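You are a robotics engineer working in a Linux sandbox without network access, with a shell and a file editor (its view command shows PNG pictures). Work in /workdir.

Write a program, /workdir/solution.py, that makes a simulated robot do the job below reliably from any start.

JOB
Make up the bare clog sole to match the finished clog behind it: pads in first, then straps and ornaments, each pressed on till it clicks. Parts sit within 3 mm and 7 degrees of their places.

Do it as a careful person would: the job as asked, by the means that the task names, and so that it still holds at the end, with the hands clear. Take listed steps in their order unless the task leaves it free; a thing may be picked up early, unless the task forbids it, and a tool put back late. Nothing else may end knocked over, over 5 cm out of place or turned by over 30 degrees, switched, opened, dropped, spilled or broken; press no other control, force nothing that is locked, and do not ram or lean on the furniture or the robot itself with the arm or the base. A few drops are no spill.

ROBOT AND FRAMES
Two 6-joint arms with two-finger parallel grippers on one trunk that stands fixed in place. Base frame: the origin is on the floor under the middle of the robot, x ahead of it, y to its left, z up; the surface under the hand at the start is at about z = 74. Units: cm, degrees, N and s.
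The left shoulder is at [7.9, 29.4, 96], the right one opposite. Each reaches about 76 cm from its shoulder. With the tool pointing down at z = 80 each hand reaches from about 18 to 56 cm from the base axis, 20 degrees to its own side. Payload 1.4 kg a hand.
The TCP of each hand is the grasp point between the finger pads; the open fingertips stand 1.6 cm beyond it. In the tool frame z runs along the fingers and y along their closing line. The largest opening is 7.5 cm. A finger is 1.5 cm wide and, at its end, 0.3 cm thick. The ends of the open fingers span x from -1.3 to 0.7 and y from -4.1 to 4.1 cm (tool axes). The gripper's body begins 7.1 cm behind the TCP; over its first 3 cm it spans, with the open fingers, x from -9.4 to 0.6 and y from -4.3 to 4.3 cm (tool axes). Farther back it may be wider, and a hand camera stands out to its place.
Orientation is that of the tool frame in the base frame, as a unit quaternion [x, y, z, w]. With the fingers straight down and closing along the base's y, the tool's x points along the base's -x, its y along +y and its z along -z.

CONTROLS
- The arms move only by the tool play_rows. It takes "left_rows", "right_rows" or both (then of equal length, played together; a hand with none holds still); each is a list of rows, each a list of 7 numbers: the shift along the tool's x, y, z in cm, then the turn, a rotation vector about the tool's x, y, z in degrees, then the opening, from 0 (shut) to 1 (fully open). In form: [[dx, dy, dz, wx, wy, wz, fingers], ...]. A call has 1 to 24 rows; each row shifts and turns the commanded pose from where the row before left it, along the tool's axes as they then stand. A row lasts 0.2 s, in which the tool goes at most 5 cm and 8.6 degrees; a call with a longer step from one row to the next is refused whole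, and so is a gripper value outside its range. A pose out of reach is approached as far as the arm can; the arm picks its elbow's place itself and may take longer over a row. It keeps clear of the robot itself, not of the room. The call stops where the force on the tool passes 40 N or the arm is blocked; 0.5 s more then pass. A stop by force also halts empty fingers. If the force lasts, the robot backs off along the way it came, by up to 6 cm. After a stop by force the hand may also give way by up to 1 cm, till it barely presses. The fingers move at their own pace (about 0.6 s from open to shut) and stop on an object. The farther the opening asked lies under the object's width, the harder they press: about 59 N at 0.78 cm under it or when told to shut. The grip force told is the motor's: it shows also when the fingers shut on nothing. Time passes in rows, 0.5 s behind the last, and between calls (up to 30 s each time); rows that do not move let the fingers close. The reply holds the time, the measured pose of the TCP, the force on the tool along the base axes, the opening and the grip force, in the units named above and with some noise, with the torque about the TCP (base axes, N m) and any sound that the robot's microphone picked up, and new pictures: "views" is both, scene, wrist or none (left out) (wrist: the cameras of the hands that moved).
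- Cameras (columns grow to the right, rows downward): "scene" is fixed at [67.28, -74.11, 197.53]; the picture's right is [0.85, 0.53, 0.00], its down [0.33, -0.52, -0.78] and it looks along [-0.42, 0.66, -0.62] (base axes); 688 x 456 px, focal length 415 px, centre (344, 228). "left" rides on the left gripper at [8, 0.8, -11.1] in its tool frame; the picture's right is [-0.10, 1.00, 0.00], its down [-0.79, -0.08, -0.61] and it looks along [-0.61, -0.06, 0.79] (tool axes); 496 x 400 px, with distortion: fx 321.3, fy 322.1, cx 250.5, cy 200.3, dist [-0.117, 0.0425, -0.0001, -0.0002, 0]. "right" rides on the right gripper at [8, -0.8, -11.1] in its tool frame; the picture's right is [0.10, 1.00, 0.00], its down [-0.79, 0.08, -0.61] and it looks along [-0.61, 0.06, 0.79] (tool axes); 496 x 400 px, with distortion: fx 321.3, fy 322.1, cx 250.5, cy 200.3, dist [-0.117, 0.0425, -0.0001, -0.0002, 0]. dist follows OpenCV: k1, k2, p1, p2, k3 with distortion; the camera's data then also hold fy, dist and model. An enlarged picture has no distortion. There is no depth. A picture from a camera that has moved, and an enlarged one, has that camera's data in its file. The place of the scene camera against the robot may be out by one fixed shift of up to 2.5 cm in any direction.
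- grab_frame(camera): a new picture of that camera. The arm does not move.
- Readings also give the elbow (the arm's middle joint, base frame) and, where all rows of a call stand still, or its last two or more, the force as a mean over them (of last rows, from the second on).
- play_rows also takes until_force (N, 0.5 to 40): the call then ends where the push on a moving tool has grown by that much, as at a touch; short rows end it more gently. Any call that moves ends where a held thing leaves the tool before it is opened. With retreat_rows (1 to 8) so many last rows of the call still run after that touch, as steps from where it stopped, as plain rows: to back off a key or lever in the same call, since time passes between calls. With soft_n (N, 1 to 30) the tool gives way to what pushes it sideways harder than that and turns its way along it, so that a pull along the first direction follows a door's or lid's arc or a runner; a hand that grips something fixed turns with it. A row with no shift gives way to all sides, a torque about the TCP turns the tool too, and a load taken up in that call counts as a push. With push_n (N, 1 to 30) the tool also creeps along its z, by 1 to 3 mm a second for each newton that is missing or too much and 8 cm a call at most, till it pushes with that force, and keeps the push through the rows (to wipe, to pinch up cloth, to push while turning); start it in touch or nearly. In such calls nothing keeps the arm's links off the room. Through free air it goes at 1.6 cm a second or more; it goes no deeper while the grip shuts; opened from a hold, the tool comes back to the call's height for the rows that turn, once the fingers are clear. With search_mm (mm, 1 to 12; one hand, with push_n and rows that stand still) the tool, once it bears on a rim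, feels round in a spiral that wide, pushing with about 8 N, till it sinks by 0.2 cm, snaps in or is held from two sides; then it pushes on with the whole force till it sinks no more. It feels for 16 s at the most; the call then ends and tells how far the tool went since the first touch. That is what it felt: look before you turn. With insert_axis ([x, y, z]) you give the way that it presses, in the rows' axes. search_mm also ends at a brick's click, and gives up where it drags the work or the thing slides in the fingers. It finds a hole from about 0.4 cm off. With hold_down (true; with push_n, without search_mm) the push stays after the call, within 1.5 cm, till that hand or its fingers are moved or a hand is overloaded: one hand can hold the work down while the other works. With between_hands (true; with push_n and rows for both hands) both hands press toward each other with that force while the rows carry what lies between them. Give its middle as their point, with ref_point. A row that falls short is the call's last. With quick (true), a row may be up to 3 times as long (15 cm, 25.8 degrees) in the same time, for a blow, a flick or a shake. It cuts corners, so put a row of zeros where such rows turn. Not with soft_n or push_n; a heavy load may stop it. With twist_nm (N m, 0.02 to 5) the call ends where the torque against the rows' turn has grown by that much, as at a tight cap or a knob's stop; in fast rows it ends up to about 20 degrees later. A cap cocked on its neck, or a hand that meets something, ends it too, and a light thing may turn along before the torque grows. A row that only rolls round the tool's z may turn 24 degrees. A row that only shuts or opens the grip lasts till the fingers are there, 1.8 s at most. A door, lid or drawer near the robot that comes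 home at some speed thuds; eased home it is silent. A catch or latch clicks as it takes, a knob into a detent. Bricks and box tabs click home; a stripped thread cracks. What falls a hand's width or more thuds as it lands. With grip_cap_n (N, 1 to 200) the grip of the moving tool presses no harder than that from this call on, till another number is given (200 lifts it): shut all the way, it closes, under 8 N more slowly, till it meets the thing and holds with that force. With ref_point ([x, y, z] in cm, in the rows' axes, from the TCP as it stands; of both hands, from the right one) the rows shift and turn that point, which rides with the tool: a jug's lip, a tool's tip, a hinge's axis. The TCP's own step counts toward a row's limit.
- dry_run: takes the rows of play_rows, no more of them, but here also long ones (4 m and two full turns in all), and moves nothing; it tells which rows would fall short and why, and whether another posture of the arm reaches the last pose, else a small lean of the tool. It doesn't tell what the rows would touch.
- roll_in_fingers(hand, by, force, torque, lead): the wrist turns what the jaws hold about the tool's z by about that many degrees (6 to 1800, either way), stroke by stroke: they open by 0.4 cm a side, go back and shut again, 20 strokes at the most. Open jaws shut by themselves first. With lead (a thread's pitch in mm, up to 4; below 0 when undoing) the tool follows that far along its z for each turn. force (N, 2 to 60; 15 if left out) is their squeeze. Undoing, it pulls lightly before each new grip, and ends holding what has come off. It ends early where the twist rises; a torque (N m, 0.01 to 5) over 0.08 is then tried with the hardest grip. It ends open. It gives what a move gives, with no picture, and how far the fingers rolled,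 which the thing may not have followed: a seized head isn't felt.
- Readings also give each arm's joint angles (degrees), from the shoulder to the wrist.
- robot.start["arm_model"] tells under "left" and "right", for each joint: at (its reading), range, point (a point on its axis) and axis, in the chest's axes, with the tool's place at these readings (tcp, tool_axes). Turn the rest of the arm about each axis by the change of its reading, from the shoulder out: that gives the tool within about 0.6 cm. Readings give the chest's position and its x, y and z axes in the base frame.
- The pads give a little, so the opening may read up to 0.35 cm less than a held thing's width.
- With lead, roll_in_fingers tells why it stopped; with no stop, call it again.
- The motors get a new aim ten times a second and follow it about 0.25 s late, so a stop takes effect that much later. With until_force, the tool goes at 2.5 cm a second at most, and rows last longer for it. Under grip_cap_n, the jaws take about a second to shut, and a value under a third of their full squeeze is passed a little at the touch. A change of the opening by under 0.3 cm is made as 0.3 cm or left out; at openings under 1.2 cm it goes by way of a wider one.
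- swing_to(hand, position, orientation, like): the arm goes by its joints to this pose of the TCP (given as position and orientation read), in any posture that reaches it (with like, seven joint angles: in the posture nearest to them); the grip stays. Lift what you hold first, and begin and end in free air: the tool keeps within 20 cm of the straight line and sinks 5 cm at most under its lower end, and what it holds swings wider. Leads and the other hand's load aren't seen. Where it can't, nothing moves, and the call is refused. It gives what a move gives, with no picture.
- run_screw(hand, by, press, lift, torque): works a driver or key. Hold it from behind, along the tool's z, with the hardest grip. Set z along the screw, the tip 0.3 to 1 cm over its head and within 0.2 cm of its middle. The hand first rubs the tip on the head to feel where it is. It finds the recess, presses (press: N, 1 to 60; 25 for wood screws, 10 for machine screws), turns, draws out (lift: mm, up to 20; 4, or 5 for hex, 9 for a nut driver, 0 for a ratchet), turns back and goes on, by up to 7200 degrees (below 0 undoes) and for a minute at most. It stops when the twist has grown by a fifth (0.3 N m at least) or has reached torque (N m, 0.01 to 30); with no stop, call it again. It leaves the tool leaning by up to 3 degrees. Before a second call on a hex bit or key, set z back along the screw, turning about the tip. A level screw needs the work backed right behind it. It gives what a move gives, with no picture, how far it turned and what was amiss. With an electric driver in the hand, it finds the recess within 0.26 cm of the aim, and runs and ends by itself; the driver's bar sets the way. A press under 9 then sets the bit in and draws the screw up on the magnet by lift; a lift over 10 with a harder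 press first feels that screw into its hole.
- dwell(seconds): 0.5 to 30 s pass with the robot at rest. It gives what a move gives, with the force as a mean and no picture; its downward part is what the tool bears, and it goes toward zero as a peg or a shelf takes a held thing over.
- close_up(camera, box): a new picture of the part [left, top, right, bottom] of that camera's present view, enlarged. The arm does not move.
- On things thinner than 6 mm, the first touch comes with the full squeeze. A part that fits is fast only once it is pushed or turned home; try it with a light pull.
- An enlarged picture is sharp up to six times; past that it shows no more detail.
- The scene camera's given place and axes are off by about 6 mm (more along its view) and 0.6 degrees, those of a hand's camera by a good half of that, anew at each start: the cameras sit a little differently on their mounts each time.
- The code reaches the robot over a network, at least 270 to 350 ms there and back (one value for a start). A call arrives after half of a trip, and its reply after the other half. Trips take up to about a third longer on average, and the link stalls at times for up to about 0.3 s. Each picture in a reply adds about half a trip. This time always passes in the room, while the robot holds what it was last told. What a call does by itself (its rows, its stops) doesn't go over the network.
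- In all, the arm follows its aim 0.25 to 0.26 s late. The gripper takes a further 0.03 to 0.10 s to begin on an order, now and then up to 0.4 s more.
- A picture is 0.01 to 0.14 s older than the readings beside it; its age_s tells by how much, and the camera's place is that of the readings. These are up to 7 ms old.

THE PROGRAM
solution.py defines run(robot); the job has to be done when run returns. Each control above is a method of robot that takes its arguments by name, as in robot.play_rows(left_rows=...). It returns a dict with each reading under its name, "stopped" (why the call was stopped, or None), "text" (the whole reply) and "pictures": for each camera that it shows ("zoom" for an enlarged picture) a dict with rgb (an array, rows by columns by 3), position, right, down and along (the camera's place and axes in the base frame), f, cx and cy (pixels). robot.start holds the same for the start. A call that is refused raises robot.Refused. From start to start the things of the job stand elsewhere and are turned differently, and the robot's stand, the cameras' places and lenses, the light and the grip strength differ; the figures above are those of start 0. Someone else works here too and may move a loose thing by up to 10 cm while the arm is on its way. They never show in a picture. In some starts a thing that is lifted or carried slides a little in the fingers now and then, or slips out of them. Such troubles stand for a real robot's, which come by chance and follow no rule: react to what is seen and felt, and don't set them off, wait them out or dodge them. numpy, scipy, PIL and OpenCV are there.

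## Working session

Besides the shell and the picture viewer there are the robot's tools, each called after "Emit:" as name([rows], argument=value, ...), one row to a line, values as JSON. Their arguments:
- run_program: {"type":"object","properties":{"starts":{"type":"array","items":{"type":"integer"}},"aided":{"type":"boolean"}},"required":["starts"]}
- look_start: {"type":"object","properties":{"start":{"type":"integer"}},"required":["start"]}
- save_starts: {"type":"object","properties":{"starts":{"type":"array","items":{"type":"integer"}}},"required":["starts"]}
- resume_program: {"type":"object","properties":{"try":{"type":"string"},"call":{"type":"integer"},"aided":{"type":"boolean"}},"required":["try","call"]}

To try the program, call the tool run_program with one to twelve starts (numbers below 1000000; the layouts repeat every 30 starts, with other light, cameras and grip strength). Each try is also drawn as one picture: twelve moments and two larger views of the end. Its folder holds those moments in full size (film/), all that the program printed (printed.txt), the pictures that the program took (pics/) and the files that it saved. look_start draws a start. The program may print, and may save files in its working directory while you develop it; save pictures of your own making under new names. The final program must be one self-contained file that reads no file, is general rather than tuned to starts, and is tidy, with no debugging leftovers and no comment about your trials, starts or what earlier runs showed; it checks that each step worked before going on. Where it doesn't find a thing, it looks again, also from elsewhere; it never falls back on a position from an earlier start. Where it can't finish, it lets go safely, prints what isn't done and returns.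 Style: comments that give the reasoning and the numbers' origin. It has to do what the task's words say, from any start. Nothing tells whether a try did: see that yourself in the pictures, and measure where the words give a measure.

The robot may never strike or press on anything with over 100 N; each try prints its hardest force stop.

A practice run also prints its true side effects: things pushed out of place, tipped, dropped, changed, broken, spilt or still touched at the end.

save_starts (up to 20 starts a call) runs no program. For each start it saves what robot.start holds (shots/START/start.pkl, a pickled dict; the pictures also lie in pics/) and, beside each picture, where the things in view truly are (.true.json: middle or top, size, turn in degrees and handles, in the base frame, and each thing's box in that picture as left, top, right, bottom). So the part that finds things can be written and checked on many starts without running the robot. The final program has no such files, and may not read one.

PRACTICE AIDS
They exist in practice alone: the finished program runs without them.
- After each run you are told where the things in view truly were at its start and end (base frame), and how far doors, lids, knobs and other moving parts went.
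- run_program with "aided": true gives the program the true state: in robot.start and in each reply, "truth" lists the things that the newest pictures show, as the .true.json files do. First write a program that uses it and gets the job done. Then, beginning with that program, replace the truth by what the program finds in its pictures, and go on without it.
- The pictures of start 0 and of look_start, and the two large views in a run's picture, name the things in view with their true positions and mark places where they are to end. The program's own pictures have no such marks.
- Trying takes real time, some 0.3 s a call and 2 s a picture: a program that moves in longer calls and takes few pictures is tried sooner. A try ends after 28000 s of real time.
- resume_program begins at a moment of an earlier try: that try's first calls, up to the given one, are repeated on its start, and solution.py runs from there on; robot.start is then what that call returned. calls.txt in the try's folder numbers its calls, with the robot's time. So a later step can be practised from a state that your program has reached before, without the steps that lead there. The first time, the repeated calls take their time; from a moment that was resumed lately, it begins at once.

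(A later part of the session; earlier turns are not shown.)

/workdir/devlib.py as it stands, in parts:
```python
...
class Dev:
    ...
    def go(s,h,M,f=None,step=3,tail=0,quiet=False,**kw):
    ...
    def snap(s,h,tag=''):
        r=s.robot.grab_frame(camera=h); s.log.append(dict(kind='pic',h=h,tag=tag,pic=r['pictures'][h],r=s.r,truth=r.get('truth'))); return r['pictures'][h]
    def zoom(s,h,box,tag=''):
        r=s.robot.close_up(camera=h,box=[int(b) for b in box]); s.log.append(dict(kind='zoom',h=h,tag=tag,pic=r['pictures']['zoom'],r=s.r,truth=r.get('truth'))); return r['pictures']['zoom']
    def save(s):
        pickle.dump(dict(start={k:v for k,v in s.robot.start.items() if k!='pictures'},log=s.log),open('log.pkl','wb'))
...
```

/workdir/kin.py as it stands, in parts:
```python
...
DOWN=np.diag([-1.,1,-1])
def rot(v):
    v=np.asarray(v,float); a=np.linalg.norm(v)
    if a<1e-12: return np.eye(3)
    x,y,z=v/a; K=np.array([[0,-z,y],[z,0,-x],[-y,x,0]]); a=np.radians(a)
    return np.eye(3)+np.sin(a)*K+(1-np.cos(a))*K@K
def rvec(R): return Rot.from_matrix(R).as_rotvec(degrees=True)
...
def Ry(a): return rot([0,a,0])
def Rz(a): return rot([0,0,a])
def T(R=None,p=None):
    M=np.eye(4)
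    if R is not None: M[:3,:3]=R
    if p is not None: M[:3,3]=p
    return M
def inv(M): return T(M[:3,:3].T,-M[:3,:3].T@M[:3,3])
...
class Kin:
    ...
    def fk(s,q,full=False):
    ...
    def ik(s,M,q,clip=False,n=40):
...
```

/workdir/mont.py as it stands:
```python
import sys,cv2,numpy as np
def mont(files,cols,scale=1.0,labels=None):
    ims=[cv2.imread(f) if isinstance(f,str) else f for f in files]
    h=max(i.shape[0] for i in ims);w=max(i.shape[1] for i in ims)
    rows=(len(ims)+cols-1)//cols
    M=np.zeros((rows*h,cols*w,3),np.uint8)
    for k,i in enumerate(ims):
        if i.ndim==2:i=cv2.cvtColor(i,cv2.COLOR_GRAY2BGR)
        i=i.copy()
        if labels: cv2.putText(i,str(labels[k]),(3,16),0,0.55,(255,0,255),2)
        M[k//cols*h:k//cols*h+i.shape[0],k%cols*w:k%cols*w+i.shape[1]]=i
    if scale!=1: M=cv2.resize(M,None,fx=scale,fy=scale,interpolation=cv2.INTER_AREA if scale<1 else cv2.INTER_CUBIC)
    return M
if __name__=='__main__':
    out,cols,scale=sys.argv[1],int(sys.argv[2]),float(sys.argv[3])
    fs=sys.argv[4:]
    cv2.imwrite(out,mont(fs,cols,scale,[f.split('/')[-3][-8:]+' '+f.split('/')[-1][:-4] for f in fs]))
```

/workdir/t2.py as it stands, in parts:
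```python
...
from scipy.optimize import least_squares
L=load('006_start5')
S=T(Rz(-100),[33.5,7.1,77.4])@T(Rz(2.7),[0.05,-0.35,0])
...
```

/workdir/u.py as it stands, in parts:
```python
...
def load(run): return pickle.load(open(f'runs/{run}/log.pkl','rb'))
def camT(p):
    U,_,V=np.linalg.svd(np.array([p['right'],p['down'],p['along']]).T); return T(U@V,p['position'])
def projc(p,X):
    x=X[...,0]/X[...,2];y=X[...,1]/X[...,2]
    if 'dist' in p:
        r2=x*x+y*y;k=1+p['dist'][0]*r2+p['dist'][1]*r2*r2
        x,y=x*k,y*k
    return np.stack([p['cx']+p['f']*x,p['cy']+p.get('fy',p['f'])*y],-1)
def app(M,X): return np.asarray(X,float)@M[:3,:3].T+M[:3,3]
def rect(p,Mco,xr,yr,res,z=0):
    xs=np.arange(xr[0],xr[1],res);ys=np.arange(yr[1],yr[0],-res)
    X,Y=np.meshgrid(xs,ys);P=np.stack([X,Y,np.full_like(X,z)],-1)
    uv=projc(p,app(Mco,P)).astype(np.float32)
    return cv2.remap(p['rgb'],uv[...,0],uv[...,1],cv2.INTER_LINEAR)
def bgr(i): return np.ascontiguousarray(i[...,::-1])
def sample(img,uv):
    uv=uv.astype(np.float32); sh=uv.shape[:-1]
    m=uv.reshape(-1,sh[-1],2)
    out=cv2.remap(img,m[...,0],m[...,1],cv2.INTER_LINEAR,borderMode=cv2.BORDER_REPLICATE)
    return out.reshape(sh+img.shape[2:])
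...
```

View /workdir/v/a.png

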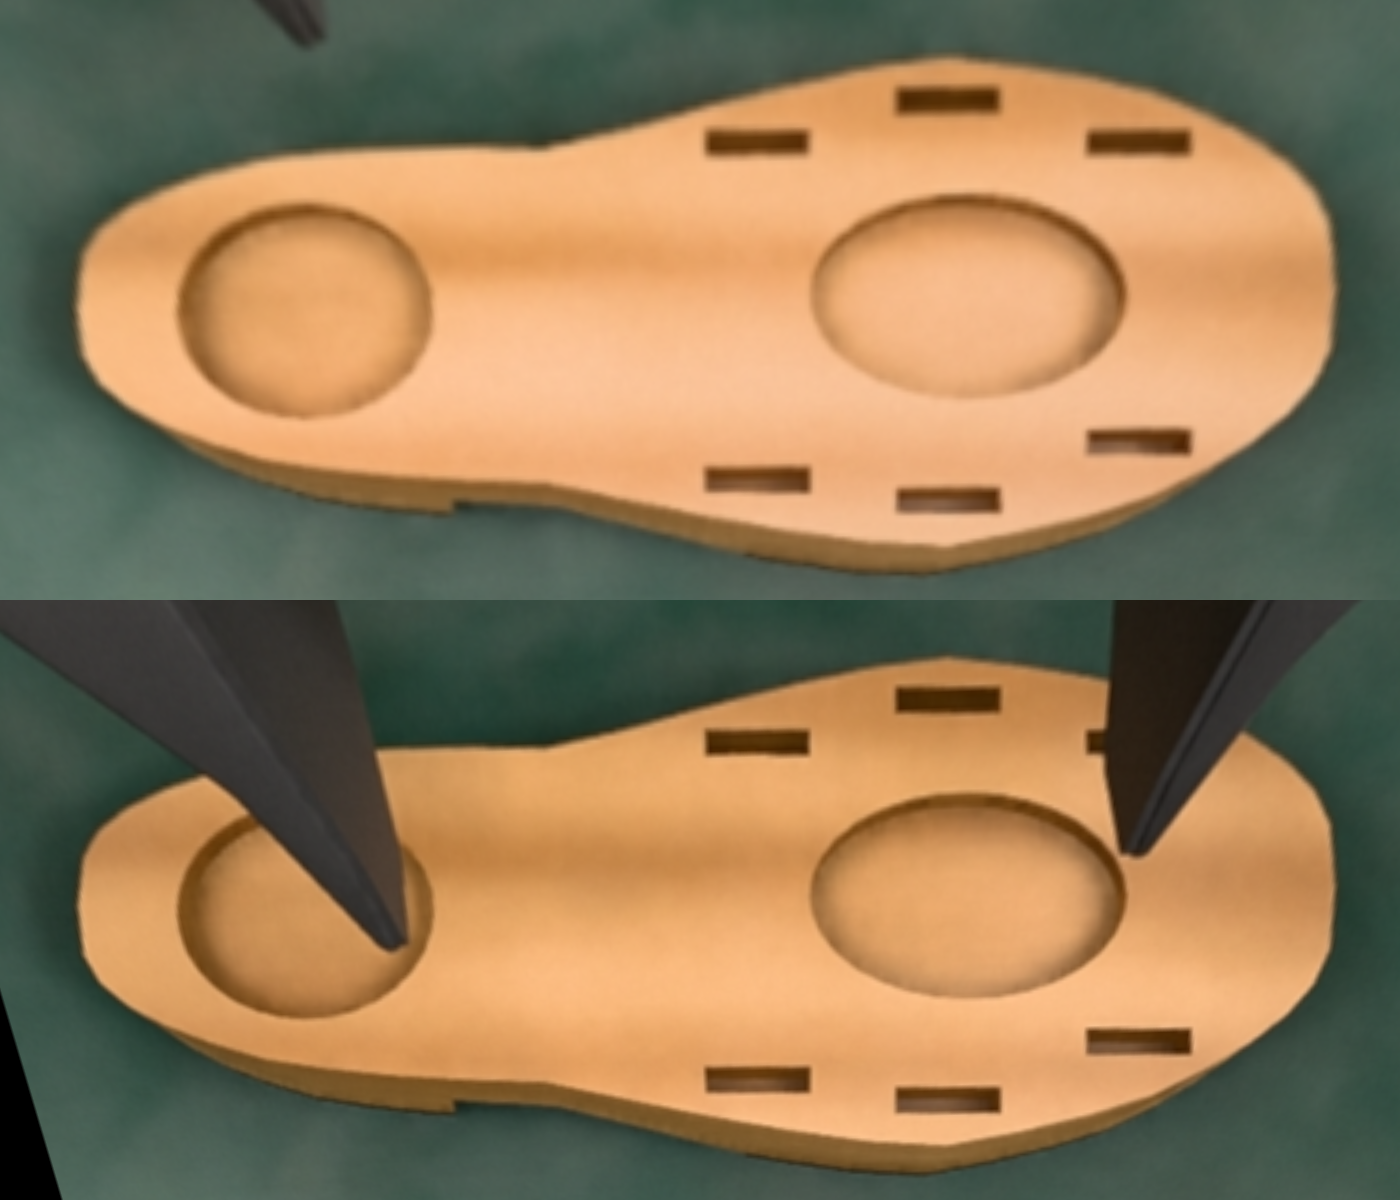

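```bash
cd /workdir
cat > exp.py <<'E'
def proj(pic,P):
    d=np.asarray(P,float)-pic['position']; x=d@pic['right']/(d@pic['along']); y=d@pic['down']/(d@pic['along'])
    r2=x*x+y*y; k=1+pic['dist'][0]*r2+pic['dist'][1]*r2*r2
    return np.array([pic['cx']+pic['f']*x*k,pic['cy']+pic['f']*y*k])
def box(c,w):
    h=w*400/496; x=np.clip(c[0]-w/2,0,496-w); y=np.clip(c[1]-h/2,0,400-h); return [x,y,x+w,y+h]
def view(d,h,c,yaw,tilt,up,size,tag,side=0):
    R=Rz(yaw)@Ry(-tilt)@DOWN
    M=T(R,np.array(c)-R@np.array([8-(11.1+up)*0.42,side,up]))
    q,e=d.kin[h].ik(M,d.q(h),True)
    if e>.01 or np.min(np.r_[q-d.kin[h].rng[:,0],d.kin[h].rng[:,1]-q])<6 or q[2]<15: print('skip',tag,yaw,tilt); return
    M2=d.cmd[h].copy(); 
    d.go(h,M,quiet=True); p=d.snap(h,tag); dist=np.linalg.norm(np.array(c)-p['position'])
    d.zoom(h,box(proj(p,c),max(82,size*321/dist)),tag)
def run(robot):
    d=Dev(robot); h='left'
    for n in('blue','red','yellow'):
        t=d.truth[n+' clog strap']; c=np.array(t['centre'])
        for yaw,tilt in((0,0),(-60,0),(60,0),(0,20),(-90,-15),(80,20)):
            view(d,h,c,yaw,tilt,9,13,n)
    d.go(h,T(DOWN,[35,25,90]))
    for n in('flower ornament','brass ornament'):
        c=np.array(d.truth[n]['centre']); hh='left' if c[1]>0 else 'right'
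        if hh=='right': d.go(h,T(DOWN,[35,30,90]))
        for yaw,tilt in((0,0),(-50,0),(0,30)):
            view(d,hh,c,yaw,tilt,6.5,5,n)
    d.go('right',T(DOWN,[30,-20,92]))
    d.go('left',T(DOWN,[38,18,90]),f=0.3)
    d.go('right',T(Rz(80)@Ry(-55)@DOWN,[38,-6,106])); d.snap('right','hand')
    d.go('left',T(Rz(80)@DOWN,[38,18,90]));  d.snap('right','hand')
    d.go('right',T(Rz(80)@Ry(-55)@DOWN,[38,4,97])); p=d.snap('right','hand'); d.zoom('right',box(proj(p,[38,18,91]),160),'hand')
    d.go('left',T(DOWN,[38,18,90]));  p=d.snap('right','hand'); d.zoom('right',box(proj(p,[38,18,91]),160),'hand')
    d.save()
E
cat kin.py devlib.py exp.py > solution.py
```

```text
(no output)
```

Emit:
run_program(starts=[2,4], aided=true)

```text
start 2: the program ran to its end; ended at 127 s after 81 calls; force stops 0; side effects: none; picture: runs/007_start2/film.png
truly, at the start (base frame, cm): bare clog sole middle [51.8, 14.2, 75.7], turned -95.0 degrees; round clog pad middle [46.9, -5.7, 74.4], turned -81.0 degrees; long clog pad middle [40.2, -3.3, 74.4], turned 89.0 degrees; yellow clog strap middle [54.7, 33.4, 75.0], turned -125.0 degrees; brass ornament middle [41.0, 15.6, 74.4], turned -118.0 degrees; red clog strap middle [44.4, 43.6, 75.0], turned 112.0 degrees; flower ornament middle [39.2, 5.7, 74.4], turned -68.0 degrees; blue clog strap middle [35.2, 36.0, 77.4], turned -82.0 degrees; brass ornament middle [29.7, -11.1, 74.4], turned -75.0 degrees; finished clog middle [67.8, 15.5, 82.8], turned -90.0 degrees; pattern riser middle [67.8, 15.5, 76.0], turned -90.0 degrees; knob rose middle [44.3, -37.0, 74.4], turned -90.0 degrees
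truly, at the end (base frame, cm): bare clog sole middle [51.8, 14.2, 75.7], turned -95.0 degrees; round clog pad middle [46.9, -5.7, 74.4], turned -81.0 degrees; long clog pad middle [40.2, -3.3, 74.4], turned 89.0 degrees; yellow clog strap middle [54.7, 33.4, 75.0], turned -125.0 degrees; brass ornament middle [41.0, 15.6, 74.4], turned -118.0 degrees; red clog strap middle [47.6, 51.3, 75.0], turned 111.0 degrees; flower ornament middle [39.2, 5.7, 74.4], turned -68.0 degrees; blue clog strap middle [35.2, 36.0, 77.4], turned -82.0 degrees; brass ornament middle [29.7, -11.1, 74.4], turned -75.0 degrees; red tape gun middle [45.7, 59.2, 76.9], turned 5.0 degrees; finished clog middle [67.8, 15.5, 82.8], turned -90.0 degrees; pattern riser middle [67.8, 15.5, 76.0], turned -90.0 degrees
truly, parts that move: small brown carton right wall turns from 90 (shut) to 0 (open) degrees: 2 at the start, 2 to 2 on the way, 2 at the end; small brown carton right bottom flap turns from 90 (shut) to 0 (open) degrees: -0 at the start, -0 to -0 on the way, -0 at the end; small brown carton back wall turns from 90 (shut) to 0 (open) degrees: 178 at the start, 178 to 178 on the way, 178 at the end; small brown carton back top flap turns from 90 (shut) to 0 (open) degrees: 0 at the start, 0 to 0 on the way, 0 at the end; small brown carton back bottom flap turns from 90 (shut) to 0 (open) degrees: 0 at the start, 0 to 0 on the way, 0 at the end
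skip yellow 0 0
skip yellow 80 20
go l [35. 25. 90.] err [-0.92 15.29 -0.63] [-26.7  -0.7 -22.3] dq [-34.08  12.6  -12.71  16.23 -21.3  -59.9 ] F [2.8, 1.3, 0.4]  
go r [ 30. -20.  92.] err [0.11 0.13 0.24] [-0.1 -0.5 -0.3] dq [ 0.26 -0.2  -0.41  0.22  0.26  0.6 ] F [1.0, 1.8, 1.5]  
go l [38. 18. 90.] err [-4.07 15.11  3.2 ] [-27.2  -1.6 -21.2] dq [-33.7   -6.5    5.22  12.52 -24.83 -57.76] F [-3.6, -2.5, -1.7]  
go r [ 38.  -6. 106.] err [-0.37 -0.06 -0.25] [-0.5  0.8 -0.3] dq [ 0.27 -0.38  0.62  0.27  0.46  0.54] F [0.7, 0.5, -0.5]  
go l [38. 18. 90.] err [-3.85 15.11  3.08] [-27.6  -1.1 -22.1] dq [-36.95   6.71  -6.99  15.98 -22.83 -62.68] F [1.7, 1.1, 1.1]  
go r [38.  4. 97.] err [0.12 0.01 0.79] [ 0.5 -0.6  0.3] dq [-0.18 -0.51 -0.81  0.74 -0.4  -0.35] F [0.6, -0.5, 1.4]  
go l [38. 18. 90.] err [-3.72 15.5   2.85] [-26.6  -0.8 -21.1] dq [-33.77  -4.99   3.96  12.72 -23.95 -57.7 ] F [3.8, 1.2, 0.8]

start 4: the program ran to its end; ended at 120 s after 79 calls; force stops 0; side effects: none; picture: runs/007_start4/film.png
truly, at the start (base frame, cm): bare clog sole middle [55.9, 17.5, 75.7], turned -85.0 degrees; round clog pad middle [57.9, -6.0, 74.4], turned -111.0 degrees; long clog pad middle [46.3, -1.5, 74.4], turned -55.0 degrees; yellow clog strap middle [56.1, 36.3, 76.2], turned -72.0 degrees; brass ornament middle [45.2, 9.5, 74.4], turned -122.0 degrees; red clog strap middle [48.4, 44.8, 76.8], turned -84.0 degrees; flower ornament middle [38.9, 3.0, 74.4], turned -125.0 degrees; blue clog strap middle [40.5, 36.7, 75.0], turned -135.0 degrees; brass ornament middle [43.0, -11.4, 74.4], turned -119.0 degrees; finished clog middle [72.8, 15.5, 82.8], turned -90.0 degrees
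truly, at the end (base frame, cm): bare clog sole middle [61.1, 16.1, 75.7], turned -82.0 degrees; round clog pad middle [57.9, -6.0, 74.4], turned -111.0 degrees; long clog pad middle [46.3, -1.5, 74.4], turned -55.0 degrees; yellow clog strap middle [56.1, 36.3, 76.2], turned -72.0 degrees; red clog strap middle [48.4, 44.8, 76.8], turned -84.0 degrees; flower ornament middle [38.9, 3.0, 74.4], turned -125.0 degrees; blue clog strap middle [40.5, 36.7, 75.0], turned -135.0 degrees; finished clog middle [72.8, 15.5, 82.8], turned -90.0 degrees; pattern riser middle [72.9, 15.5, 76.0], turned -90.0 degrees; red tape gun middle [50.7, 59.2, 76.9], turned 5.0 degrees
truly, parts that move: small brown carton right wall turns from 90 (shut) to 0 (open) degrees: 2 at the start, 2 to 2 on the way, 2 at the end; small brown carton right bottom flap turns from 90 (shut) to 0 (open) degrees: -0 at the start, -0 to -0 on the way, -0 at the end; small brown carton back wall turns from 90 (shut) to 0 (open) degrees: 178 at the start, 178 to 178 on the way, 178 at the end; small brown carton back top flap turns from 90 (shut) to 0 (open) degrees: 0 at the start, 0 to 0 on the way, 0 at the end; small brown carton back bottom flap turns from 90 (shut) to 0 (open) degrees: 0 at the start, 0 to 0 on the way, 0 at the end
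skip yellow 0 0
skip yellow -60 0
skip yellow 60 0
go l [35. 25. 90.] err [18.73 11.4  -4.29] [ 14.7   2.8 -19.2] dq [ -9.33  56.46 -84.99  28.6   14.85 -28.59] F [3.1, 0.6, -2.5]  
go r [ 30. -20.  92.] err [-0.08  0.04  0.24] [-0.5  0.   0. ] dq [ 0.36 -0.12 -0.42  0.7   0.43  0.36] F [-1.5, 0.3, -0.3]  
go l [38. 18. 90.] err [12.65 11.   -6.4 ] [ 12.8  -7.6 -20.6] dq [-11.05  19.56 -16.39 -11.56  12.27 -32.63] F [-6.6, 0.3, 0.1]  
go r [ 38.  -6. 106.] err [-0.26 -0.21 -0.27] [-0.6  0.4 -0.7] dq [ 0.14 -0.6   0.89 -0.03  0.85  0.55] F [-3.2, -1.5, -2.4]  
go l [38. 18. 90.] err [12.66 11.04 -7.19] [ 13.2  -5.8 -21.2] dq [-12.26  25.52 -23.16 -10.42  11.9  -34.44] F [4.3, -0.4, -1.2]  
go r [38.  4. 97.] err [ 0.15 -0.01  0.97] [ 0.7 -0.5  0.2] dq [-0.28 -0.67 -0.89  0.76 -0.5  -0.12] F [1.7, -0.8, 1.4]  
go l [38. 18. 90.] err [13.01 11.27 -6.32] [ 12.9  -7.6 -19.4] dq [-11.47  20.42 -18.14 -10.66  12.42 -31.89] F [4.3, -0.3, 0.7]
```

```bash
cd /workdir; python3 mont.py v/a.png 6 0.62 $(ls runs/007_start2/pics/*zoom*.png) $(ls runs/007_start4/pics/*zoom*.png | head -10)
```

```text
(no output)
```

View /workdir/v/a.png

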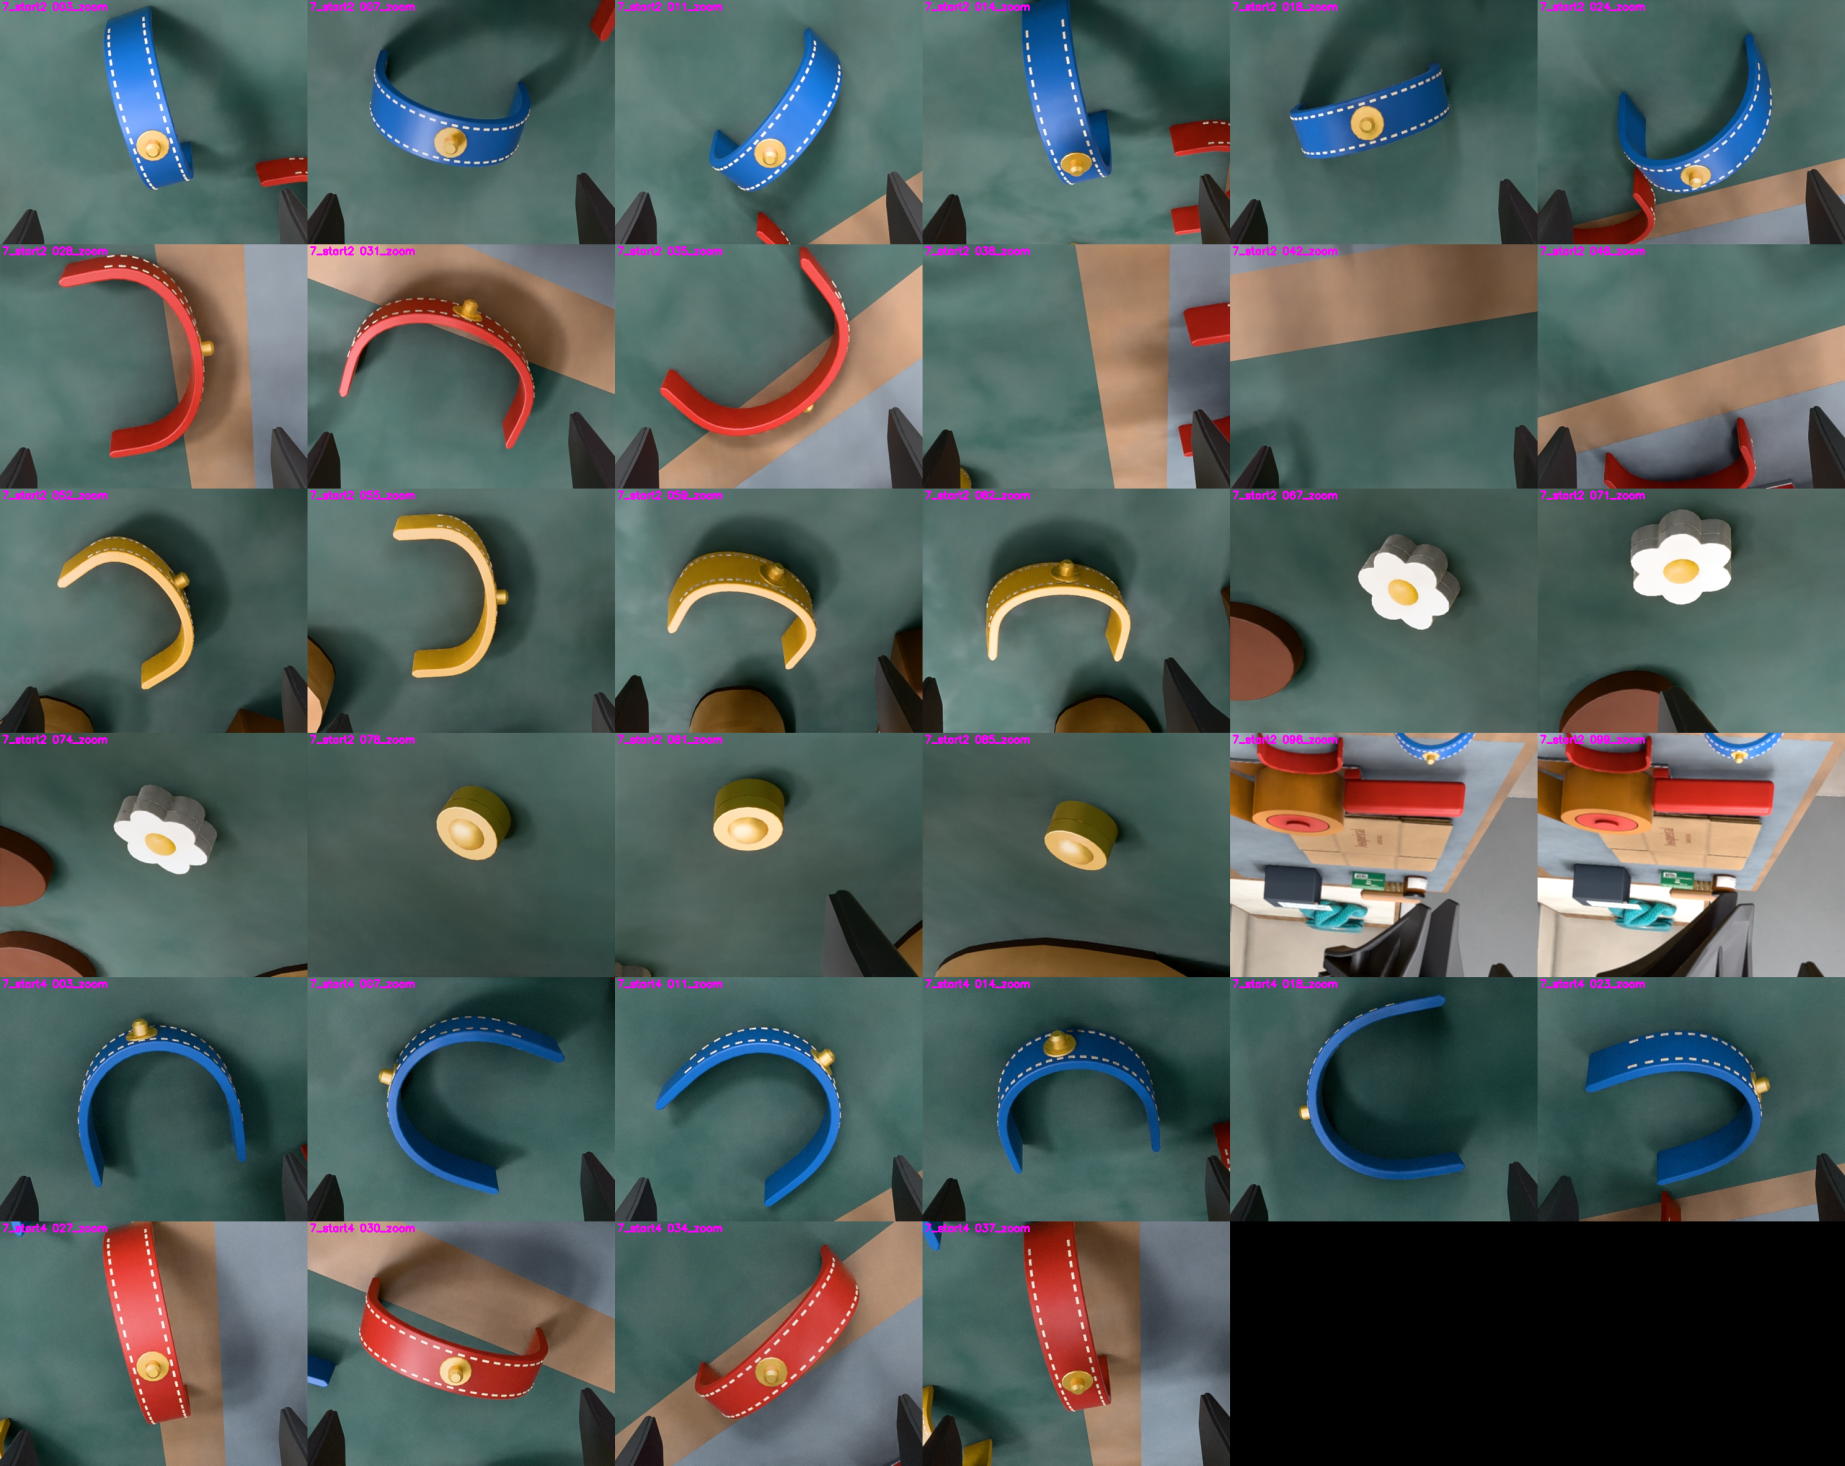

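```bash
cd /workdir; cat > t3.py <<'E'
from u import *
L2=load('007_start2');L4=load('007_start4')
k=Kin(L2['start'],'left')
er=[]
for e in L2['log']:
    if e['kind']=='go' and e['h']=='left':
        r=e['r'];F=k.fk(np.array(r['left_joint angles'])[J]); er.append(np.r_[F[:3,3]-r['left_position'],rvec(F[:3,:3]@Rot.from_quat(r['left_orientation']).as_matrix().T)])
print('fk err',np.mean(er,0),np.std(er,0))
for t in L2['start']['truth']+L4['start']['truth']:
    if t['tilt']: print(t)
ims=[]
for L,n,idx in((L2,'red',0),(L2,'yellow',1),(L4,'blue',4)):
    t=[t for t in L['start']['truth'] if t['name'].startswith(n)][0]
    e=[e for e in L['log'] if e['kind']=='zoom' and e['tag']==n][idx]
    S=T(Rz(t['yaw']),[*t['centre'][:2],76]); p=e['pic']
    ims.append(bgr(rect(p,inv(camT(p))@S,(-6,6),(-6,6),0.02)))
cv2.imwrite('v/a.png',mont(ims,3))
E
python3 t3.py
```

```text
fk err [ 0.01  -0.015  0.007  0.009 -0.021 -0.011] [0.023 0.023 0.024 0.051 0.057 0.065]
{'name': 'yellow clog strap', 'centre': [54.7, 33.4, 75.0], 'size': [2.0, 6.4, 4.4], 'yaw': -125.0, 'tilt': 90, 'foot_top_z': [74.0, 76.0]}
{'name': 'red clog strap', 'centre': [44.4, 43.6, 75.0], 'size': [2.0, 8.4, 5.5], 'yaw': 112.0, 'tilt': 90, 'foot_top_z': [74.0, 76.0]}
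{'name': 'blue clog strap', 'centre': [40.5, 36.7, 75.0], 'size': [2.0, 7.1, 6.7], 'yaw': -135.0, 'tilt': 90, 'foot_top_z': [74.0, 76.0]}
```

View /workdir/v/a.png

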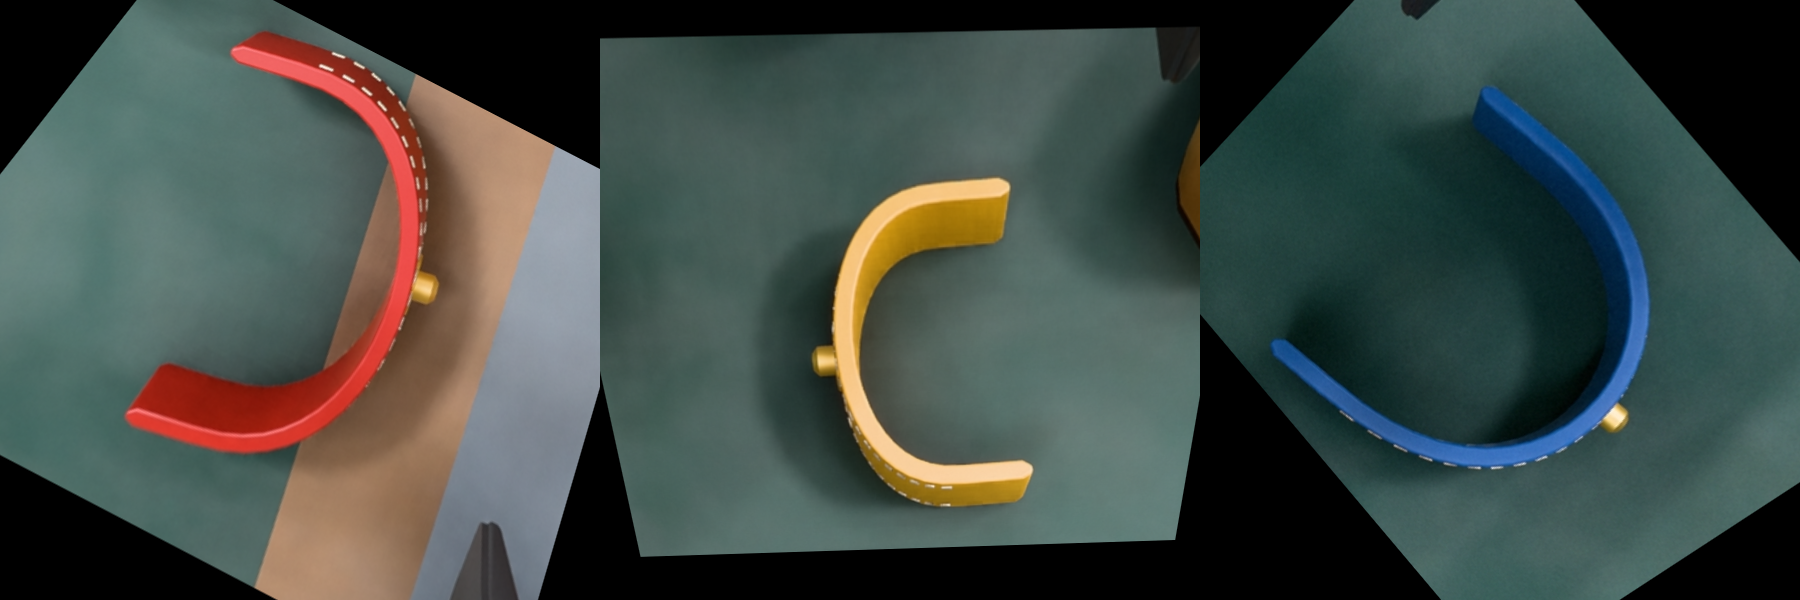

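```bash
cd /workdir
cat > t4.py <<'E'
from u import *
from scipy.optimize import least_squares
class Loft:
    def __init__(s,rings):
        rings=np.array(rings,float); m,k,_=rings.shape
        rings=np.concatenate([np.repeat(rings[:1].mean(1,keepdims=True),k,1),rings,np.repeat(rings[-1:].mean(1,keepdims=True),k,1)]);m+=2
        s.V=rings.reshape(-1,3); I=np.arange(m*k).reshape(m,k); N=np.roll(I,-1,1)
        s.F=np.stack([I[:-1],N[:-1],N[1:],I[1:]],-1).reshape(-1,4)
        Q=s.V[s.F]; n=np.cross(Q[:,2]-Q[:,0],Q[:,3]-Q[:,1]); s.C=Q.mean(1)
        if (n*s.C).sum()<0: n=-n
        s.N=n/np.linalg.norm(n,axis=1)[:,None]
        f=np.arange((m-1)*k).reshape(m-1,k)
        s.E=np.concatenate([np.stack([I[1:-1],N[1:-1],f[:-1],f[1:]],-1).reshape(-1,4),np.stack([I[1:-2],I[2:-1],f[1:-1],np.roll(f,1,1)[1:-1]],-1).reshape(-1,4)])
    def mask(s,p,M,out=None):
        if out is None: out=np.zeros(p['rgb'].shape[:2],np.uint8)
        eye=inv(M)[:3,3]; fr=((s.C-eye)*s.N).sum(1)<0
        uv=np.round(projc(p,app(M,s.V))*16).astype(np.int32)
        for q in uv[s.F[fr]]: cv2.fillConvexPoly(out,q,1,8,4)
        return out
    def contour(s,p,M,gap=5):
        eye=inv(M)[:3,3]; fr=((s.C-eye)*s.N).sum(1)<0
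        E=s.E[fr[s.E[:,2]]!=fr[s.E[:,3]]]
        uv=projc(p,app(M,s.V)); ln=np.linalg.norm(uv[E[:,0]]-uv[E[:,1]],axis=1)
        cum=np.r_[0,np.cumsum(ln)]; at=np.arange(gap/2,cum[-1],gap); i=np.searchsorted(cum,at)-1; t=(at-cum[i])/ln[i]; E=E[i]
        P=s.V[E[:,0]]*(1-t[:,None])+s.V[E[:,1]]*t[:,None]
        d=(uv[E[:,1]]-uv[E[:,0]])/ln[i][:,None]; n=np.stack([d[:,1],-d[:,0]],1)
        u=projc(p,app(M,P)); o=projc(p,app(M,P+.01*(s.N[E[:,2]]+s.N[E[:,3]])))-u
        n*=np.sign((n*o).sum(1))[:,None]
        m=s.mask(p,M); ok=sample(m.astype(np.float32),(u+2.5*n)[None])[0]<.3
        H,W=m.shape; ok&=(u>5).all(1)&(u[:,0]<W-5)&(u[:,1]<H-5)
        return E[ok],t[ok],P[ok],u[ok],n[ok]
def strap(a,z0,b,ex=2,th=.2,w=1.,c=.05,fc=.1,fw=.0):
    t=np.linspace(0,np.pi,31)
    y=np.r_[a,a,a*np.sign(np.cos(t))*abs(np.cos(t))**(2/ex),-a,-a]; z=np.r_[0,.12,z0+b*abs(np.sin(t))**(2/ex),.12,0]
    d=np.stack([np.gradient(y),np.gradient(z)],1); d/=np.linalg.norm(d,axis=1)[:,None]; d[2]=[0,1];d[-3]=[0,-1]
    rings=[]
    for i in range(len(y)):
        h,ww,cc=(th-fc,w-fw,c*.5) if i in(0,len(y)-1) else(th,w,c)
        sec=[(ww,h-cc),(ww-cc,h),(cc-ww,h),(-ww,h-cc),(-ww,cc-h),(cc-ww,-h),(ww-cc,-h),(ww,cc-h)]
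        rings.append([[x,y[i]+o*d[i,1],z[i]-o*d[i,0]] for x,o in sec])
    return Loft(rings)
def like(name,c):
    r,g,b=np.moveaxis(c.astype(np.float32),-1,0); s=r+g+b+30
    v={'red':(r-g*1.0)/s-.2,'blue':(b-r)/s-.13,'yellow':np.minimum((g-b)/s-.08,(r-g)/s)}[name]
    return 1/(1+np.exp(-v*40))
def search(img,name,u,n,R):
    s=np.arange(-R-3,R+3.01,.5); t=np.stack([-n[:,1],n[:,0]],1)
    prof=sum(sample(img,u[:,None]+n[:,None]*s[None,:,None]+t[:,None]*k) for k in(-1,0,1))/3
    Lk=like(name,prof); g=np.linalg.norm(prof[:,8:-4]-prof[:,4:-8],axis=2)
    w=np.clip(Lk[:,:-12]-Lk[:,12:],0,1); s=s[6:-6]
    k=np.clip((g*w*np.exp(-.5*(s/R/1.2)**2)).argmax(1),1,len(s)-2); i=np.arange(len(u))
    for _ in range(2): k=np.clip(k+(g[i,k+1]>g[i,k])*1-(g[i,k-1]>g[i,k])*1,1,len(s)-2)
    a,b,c=g[i,k-1],g[i,k],g[i,k+1]
    return s[k]+np.clip(.5*(a-c)/np.minimum(a-2*b+c,-1e-6),-1,1)*.5,(b>8)&(w[i,k]>.3)
def dT(x): return T(rot(x[:3]),x[3:])
def fit(p,mesh,name,M,Rs):
    img=cv2.GaussianBlur(p['rgb'].astype(np.float32),(0,0),.7)
    for R in Rs:
        E,t,P,u,n=mesh.contour(p,M); o,ok=search(img,name,u,n,R); m=u+n*o[:,None]
        r=least_squares(lambda x:np.r_[((projc(p,app(M@dT(x),P[ok]))-m[ok])*n[ok]).sum(1),x*.1*R],np.zeros(6),loss='cauchy',f_scale=R/4)
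        M=M@dT(r.x)
    return M,(E[ok],t[ok],m[ok],n[ok]),np.median(abs(r.fun))
def init(p,mesh,name,t):
    obs=(like(name,p['rgb'])>.5).astype(np.uint8); nn,lab,st,cen=cv2.connectedComponentsWithStats(obs); k=1+st[1:,4].argmax(); obs=lab==k
    H=mesh.V[:,2].max(); best=(0,None)
    for yaw in (range(0,360,10) if t['tilt'] else [t['yaw']+3]):
        W=T(Rz(yaw)@(Ry(90) if t['tilt'] else np.eye(3)),t['centre'])@T(None,[0,0,-H/2-.25]); M=inv(camT(p))@W
        for _ in range(2):
            m=mesh.mask(p,M)
            if m.sum()==0: break
            ys,xs=np.nonzero(m); M=T(None,[*((cen[k]-[xs.mean(),ys.mean()])*M[2,3]/p['f']),0])@M
        m=mesh.mask(p,M)>0; iou=(m&obs).sum()/(m|obs).sum()
        if iou>best[0]: best=(iou,M)
    return best
if __name__=='__main__':
  out={};ims=[]
  for name,par in(('yellow',[2.983,1.5,2.1]),('red',[3.995,1.5,3.2]),('blue',[3.365,1.5,4.4])):
    V=[]
    a=par[0]; x=np.array(par[1:]+[2,.2,1,.05,.1,.02]); mesh=strap(a,*x)
    for run in('006_start5','007_start2','007_start4'):
        L=load(run); t=[t for t in L['start']['truth'] if t['name'].startswith(name+' clog')][0]
        for e in L['log']:
            if e['kind']=='zoom' and e['tag']==name and (like(name,e['pic']['rgb'])>.5).sum()>6000:
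                iou,M=init(e['pic'],mesh,name,t)
                if iou>.5:
                    M,me,r=fit(e['pic'],mesh,name,M,(20,14,10,6,4,3))
                    if r<1.5 and len(me[0])>100: V.append([e['pic'],M,me])
    for it in range(3):
        def res(z):
            m_=strap(a,*z[:8]);o=[]
            for i,(p,M,(E,t,m,n)) in enumerate(V):
                P=m_.V[E[:,0]]*(1-t[:,None])+m_.V[E[:,1]]*t[:,None]
                o.append(((projc(p,app(M@dT(z[8+6*i:14+6*i]),P))-m)*n).sum(1))
            return np.concatenate(o)
        r=least_squares(res,np.r_[x,np.zeros(6*len(V))],loss='cauchy',f_scale=.5,max_nfev=15); x=r.x[:8]; mesh=strap(a,*x)
        for i,v in enumerate(V): v[1],v[2],_=fit(v[0],mesh,name,v[1]@dT(r.x[8+6*i:14+6*i]),(4,3))
        print(name,len(V),x,np.median(abs(r.fun)))
    out[name]=(a,x,V)
  pickle.dump(out,open('straps.pkl','wb'))
E
time python3 t4.py
```

```text
yellow 9 [ 1.532  2.127  2.138  0.209  1.003  0.06   0.111 -0.004] 0.1682599993087741
yellow 9 [ 1.529  2.15   2.167  0.207  1.003  0.057  0.119 -0.002] 0.17328890020335608
yellow 9 [ 1.526  2.146  2.164  0.208  1.004  0.059  0.096 -0.   ] 0.17950190773752528
red 10 [ 1.565  3.151  2.125  0.198  0.991  0.032  0.104 -0.013] 0.22980853680288565
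red 10 [ 1.582  3.162  2.135  0.195  0.989  0.028  0.101 -0.013] 0.21890521562962534
red 10 [ 1.588  3.16   2.135  0.195  0.99   0.027  0.093 -0.012] 0.22602891005806894
blue 9 [1.735 4.262 2.115 0.196 0.991 0.033 0.244 0.235] 0.23778019066574152
blue 9 [1.774 4.205 2.141 0.187 0.988 0.018 0.138 0.043] 0.17920565606969563
blue 9 [ 1.737  4.205  2.145  0.189  0.987  0.015  0.074 -0.021] 0.18541711786673976
real	0m10.172s
user	0m16.690s
sys	0m0.183s
```

```bash
cd /workdir; cat > t5.py <<'E'
from t4 import *
D=pickle.load(open('straps.pkl','rb'))
rows=[];ov=[]
for name,(a,x,V) in D.items():
    z0,b,ex=x[:3]
    t=np.linspace(0,np.pi,2001)
    y=np.r_[a,a*np.sign(np.cos(t))*abs(np.cos(t))**(2/ex),-a]; z=np.r_[0,z0+b*abs(np.sin(t))**(2/ex),0]
    s=np.r_[0,np.cumsum(np.hypot(np.diff(y),np.diff(z)))]; s-=s[-1]/2
    S=np.arange(-8.5,8.5,.01); Y=np.interp(S,s,y);Z=np.interp(S,s,z); d=np.stack([np.gradient(Y),np.gradient(Z)],1); d/=np.linalg.norm(d,axis=1)[:,None]+1e-9
    X=np.arange(-1.1,1.1,.02)
    P=np.stack(np.broadcast_arrays(X[:,None],(Y+.205*d[:,1])[None],(Z-.205*d[:,0])[None]),-1); N=np.stack([0*Y,d[:,1],-d[:,0]],1)
    acc=0;ws=1e-6
    for p,M,me in V:
        eye=inv(M)[:3,3]; v=eye-P; v/=np.linalg.norm(v,axis=2,keepdims=True); w=np.clip((v*N).sum(2)-.3,0,1)**4
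        uv=projc(p,app(M,P)); w=w*(uv>0).all(2)*(uv[...,0]<495)*(uv[...,1]<393)
        acc=acc+sample(p['rgb'].astype(np.float32),uv)*w[...,None]; ws=ws+w
    im=(acc/ws[...,None]).astype(np.uint8); rows.append(bgr(im))
    g=im.astype(float).min(2); 
    print(name,'half len',s[-1])
    for r in (slice(12,27),slice(83,98)):
        gg=g[r]; k=gg.mean(1).argmax(); prof=gg[k-1:k+2].mean(0); prof=cv2.GaussianBlur(prof[None],(0,0),3)[0]; base=cv2.blur(prof[None],(50,1))[0]
        nn,lab,st,cen=cv2.connectedComponentsWithStats((prof>base+2)[None].astype(np.uint8))
        print(X[r][k],np.round([S[0]+c[0]*.01 for c,q in zip(cen[1:],st[1:]) if q[4]>10],2),np.median(st[1:,4]))
    for p,M,me in V[:10:3]:
        im=bgr(p['rgb']); E,t_,P_,u,n=strap(a,*x).contour(p,M)
        for q in u: cv2.circle(im,(int(q[0]*16),int(q[1]*16)),12,(255,0,255),-1,cv2.LINE_AA,4)
        H=z0+b+.2; ang=np.linspace(0,2*np.pi,24)
        for rr,zz in((.6,H+.03),(.3,H+.45),(.2,H+.55)):
            for q in projc(p,app(M,np.stack([rr*np.cos(ang),rr*np.sin(ang),zz+0*ang],1))): cv2.circle(im,(int(q[0]*16),int(q[1]*16)),10,(255,0,0),-1,cv2.LINE_AA,4)
        ov.append(im)
A=mont(rows,1);B=mont([ov[i] for i in(0,2,3,4,6,7)],3,1700/1488)
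cv2.imwrite('v/a.png',np.vstack([A,B[:,:1700]]))
E
python3 t5.py
```

```text
yellow half len 5.639707890211452
-0.7399999999999998 [-3.54 -3.08 -2.77 -2.45 -2.14 -1.81 -1.47 -1.12 -0.75 -0.38  0.01  0.39  0.77  1.13  1.48  1.83  2.15  2.46  2.76  3.04  3.33  3.62  3.96  5.56] 18.0
0.7600000000000016 [-3.38 -3.08 -2.77 -2.45 -2.14 -1.81 -1.47 -1.12 -0.75 -0.38  0.01  0.39  0.77  1.13  1.5   1.83  2.16  2.47  2.76  3.05  3.33  3.62  3.95  5.56] 18.0
red half len 7.295651449834465
-0.7399999999999998 [-4.14 -3.72 -3.28 -2.85 -2.41 -1.95 -1.48 -1.   -0.5  -0.    0.5   0.99  1.48  1.96  2.43  2.87  3.31  3.73  4.14  4.56  4.98  5.46  6.85  7.18] 25.0
0.7400000000000015 [-4.14 -3.72 -3.29 -2.85 -2.41 -1.95 -1.48 -1.   -0.5  -0.    0.49  0.98  1.47  1.96  2.43  2.88  3.3   3.72  4.15  4.56  4.98  5.46  7.22] 25.0
blue half len 7.77987438926872
-0.7599999999999998 [-7.74 -5.69 -5.03 -4.45 -3.93 -3.42 -2.96 -2.51 -2.08 -1.66 -1.25 -0.83 -0.41  0.01  0.43  0.84  1.26  1.68  2.1   2.54  2.98  3.44  3.94  4.46  5.03  5.69] 24.0
0.7400000000000015 [-7.74 -5.68 -5.03 -4.45 -3.92 -3.43 -2.96 -2.52 -2.09 -1.66 -1.24 -0.83 -0.41  0.01  0.43  0.84  1.26  1.68  2.1   2.54  2.98  3.45  3.94  4.46  5.03  5.68  7.7 ] 23.5
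```

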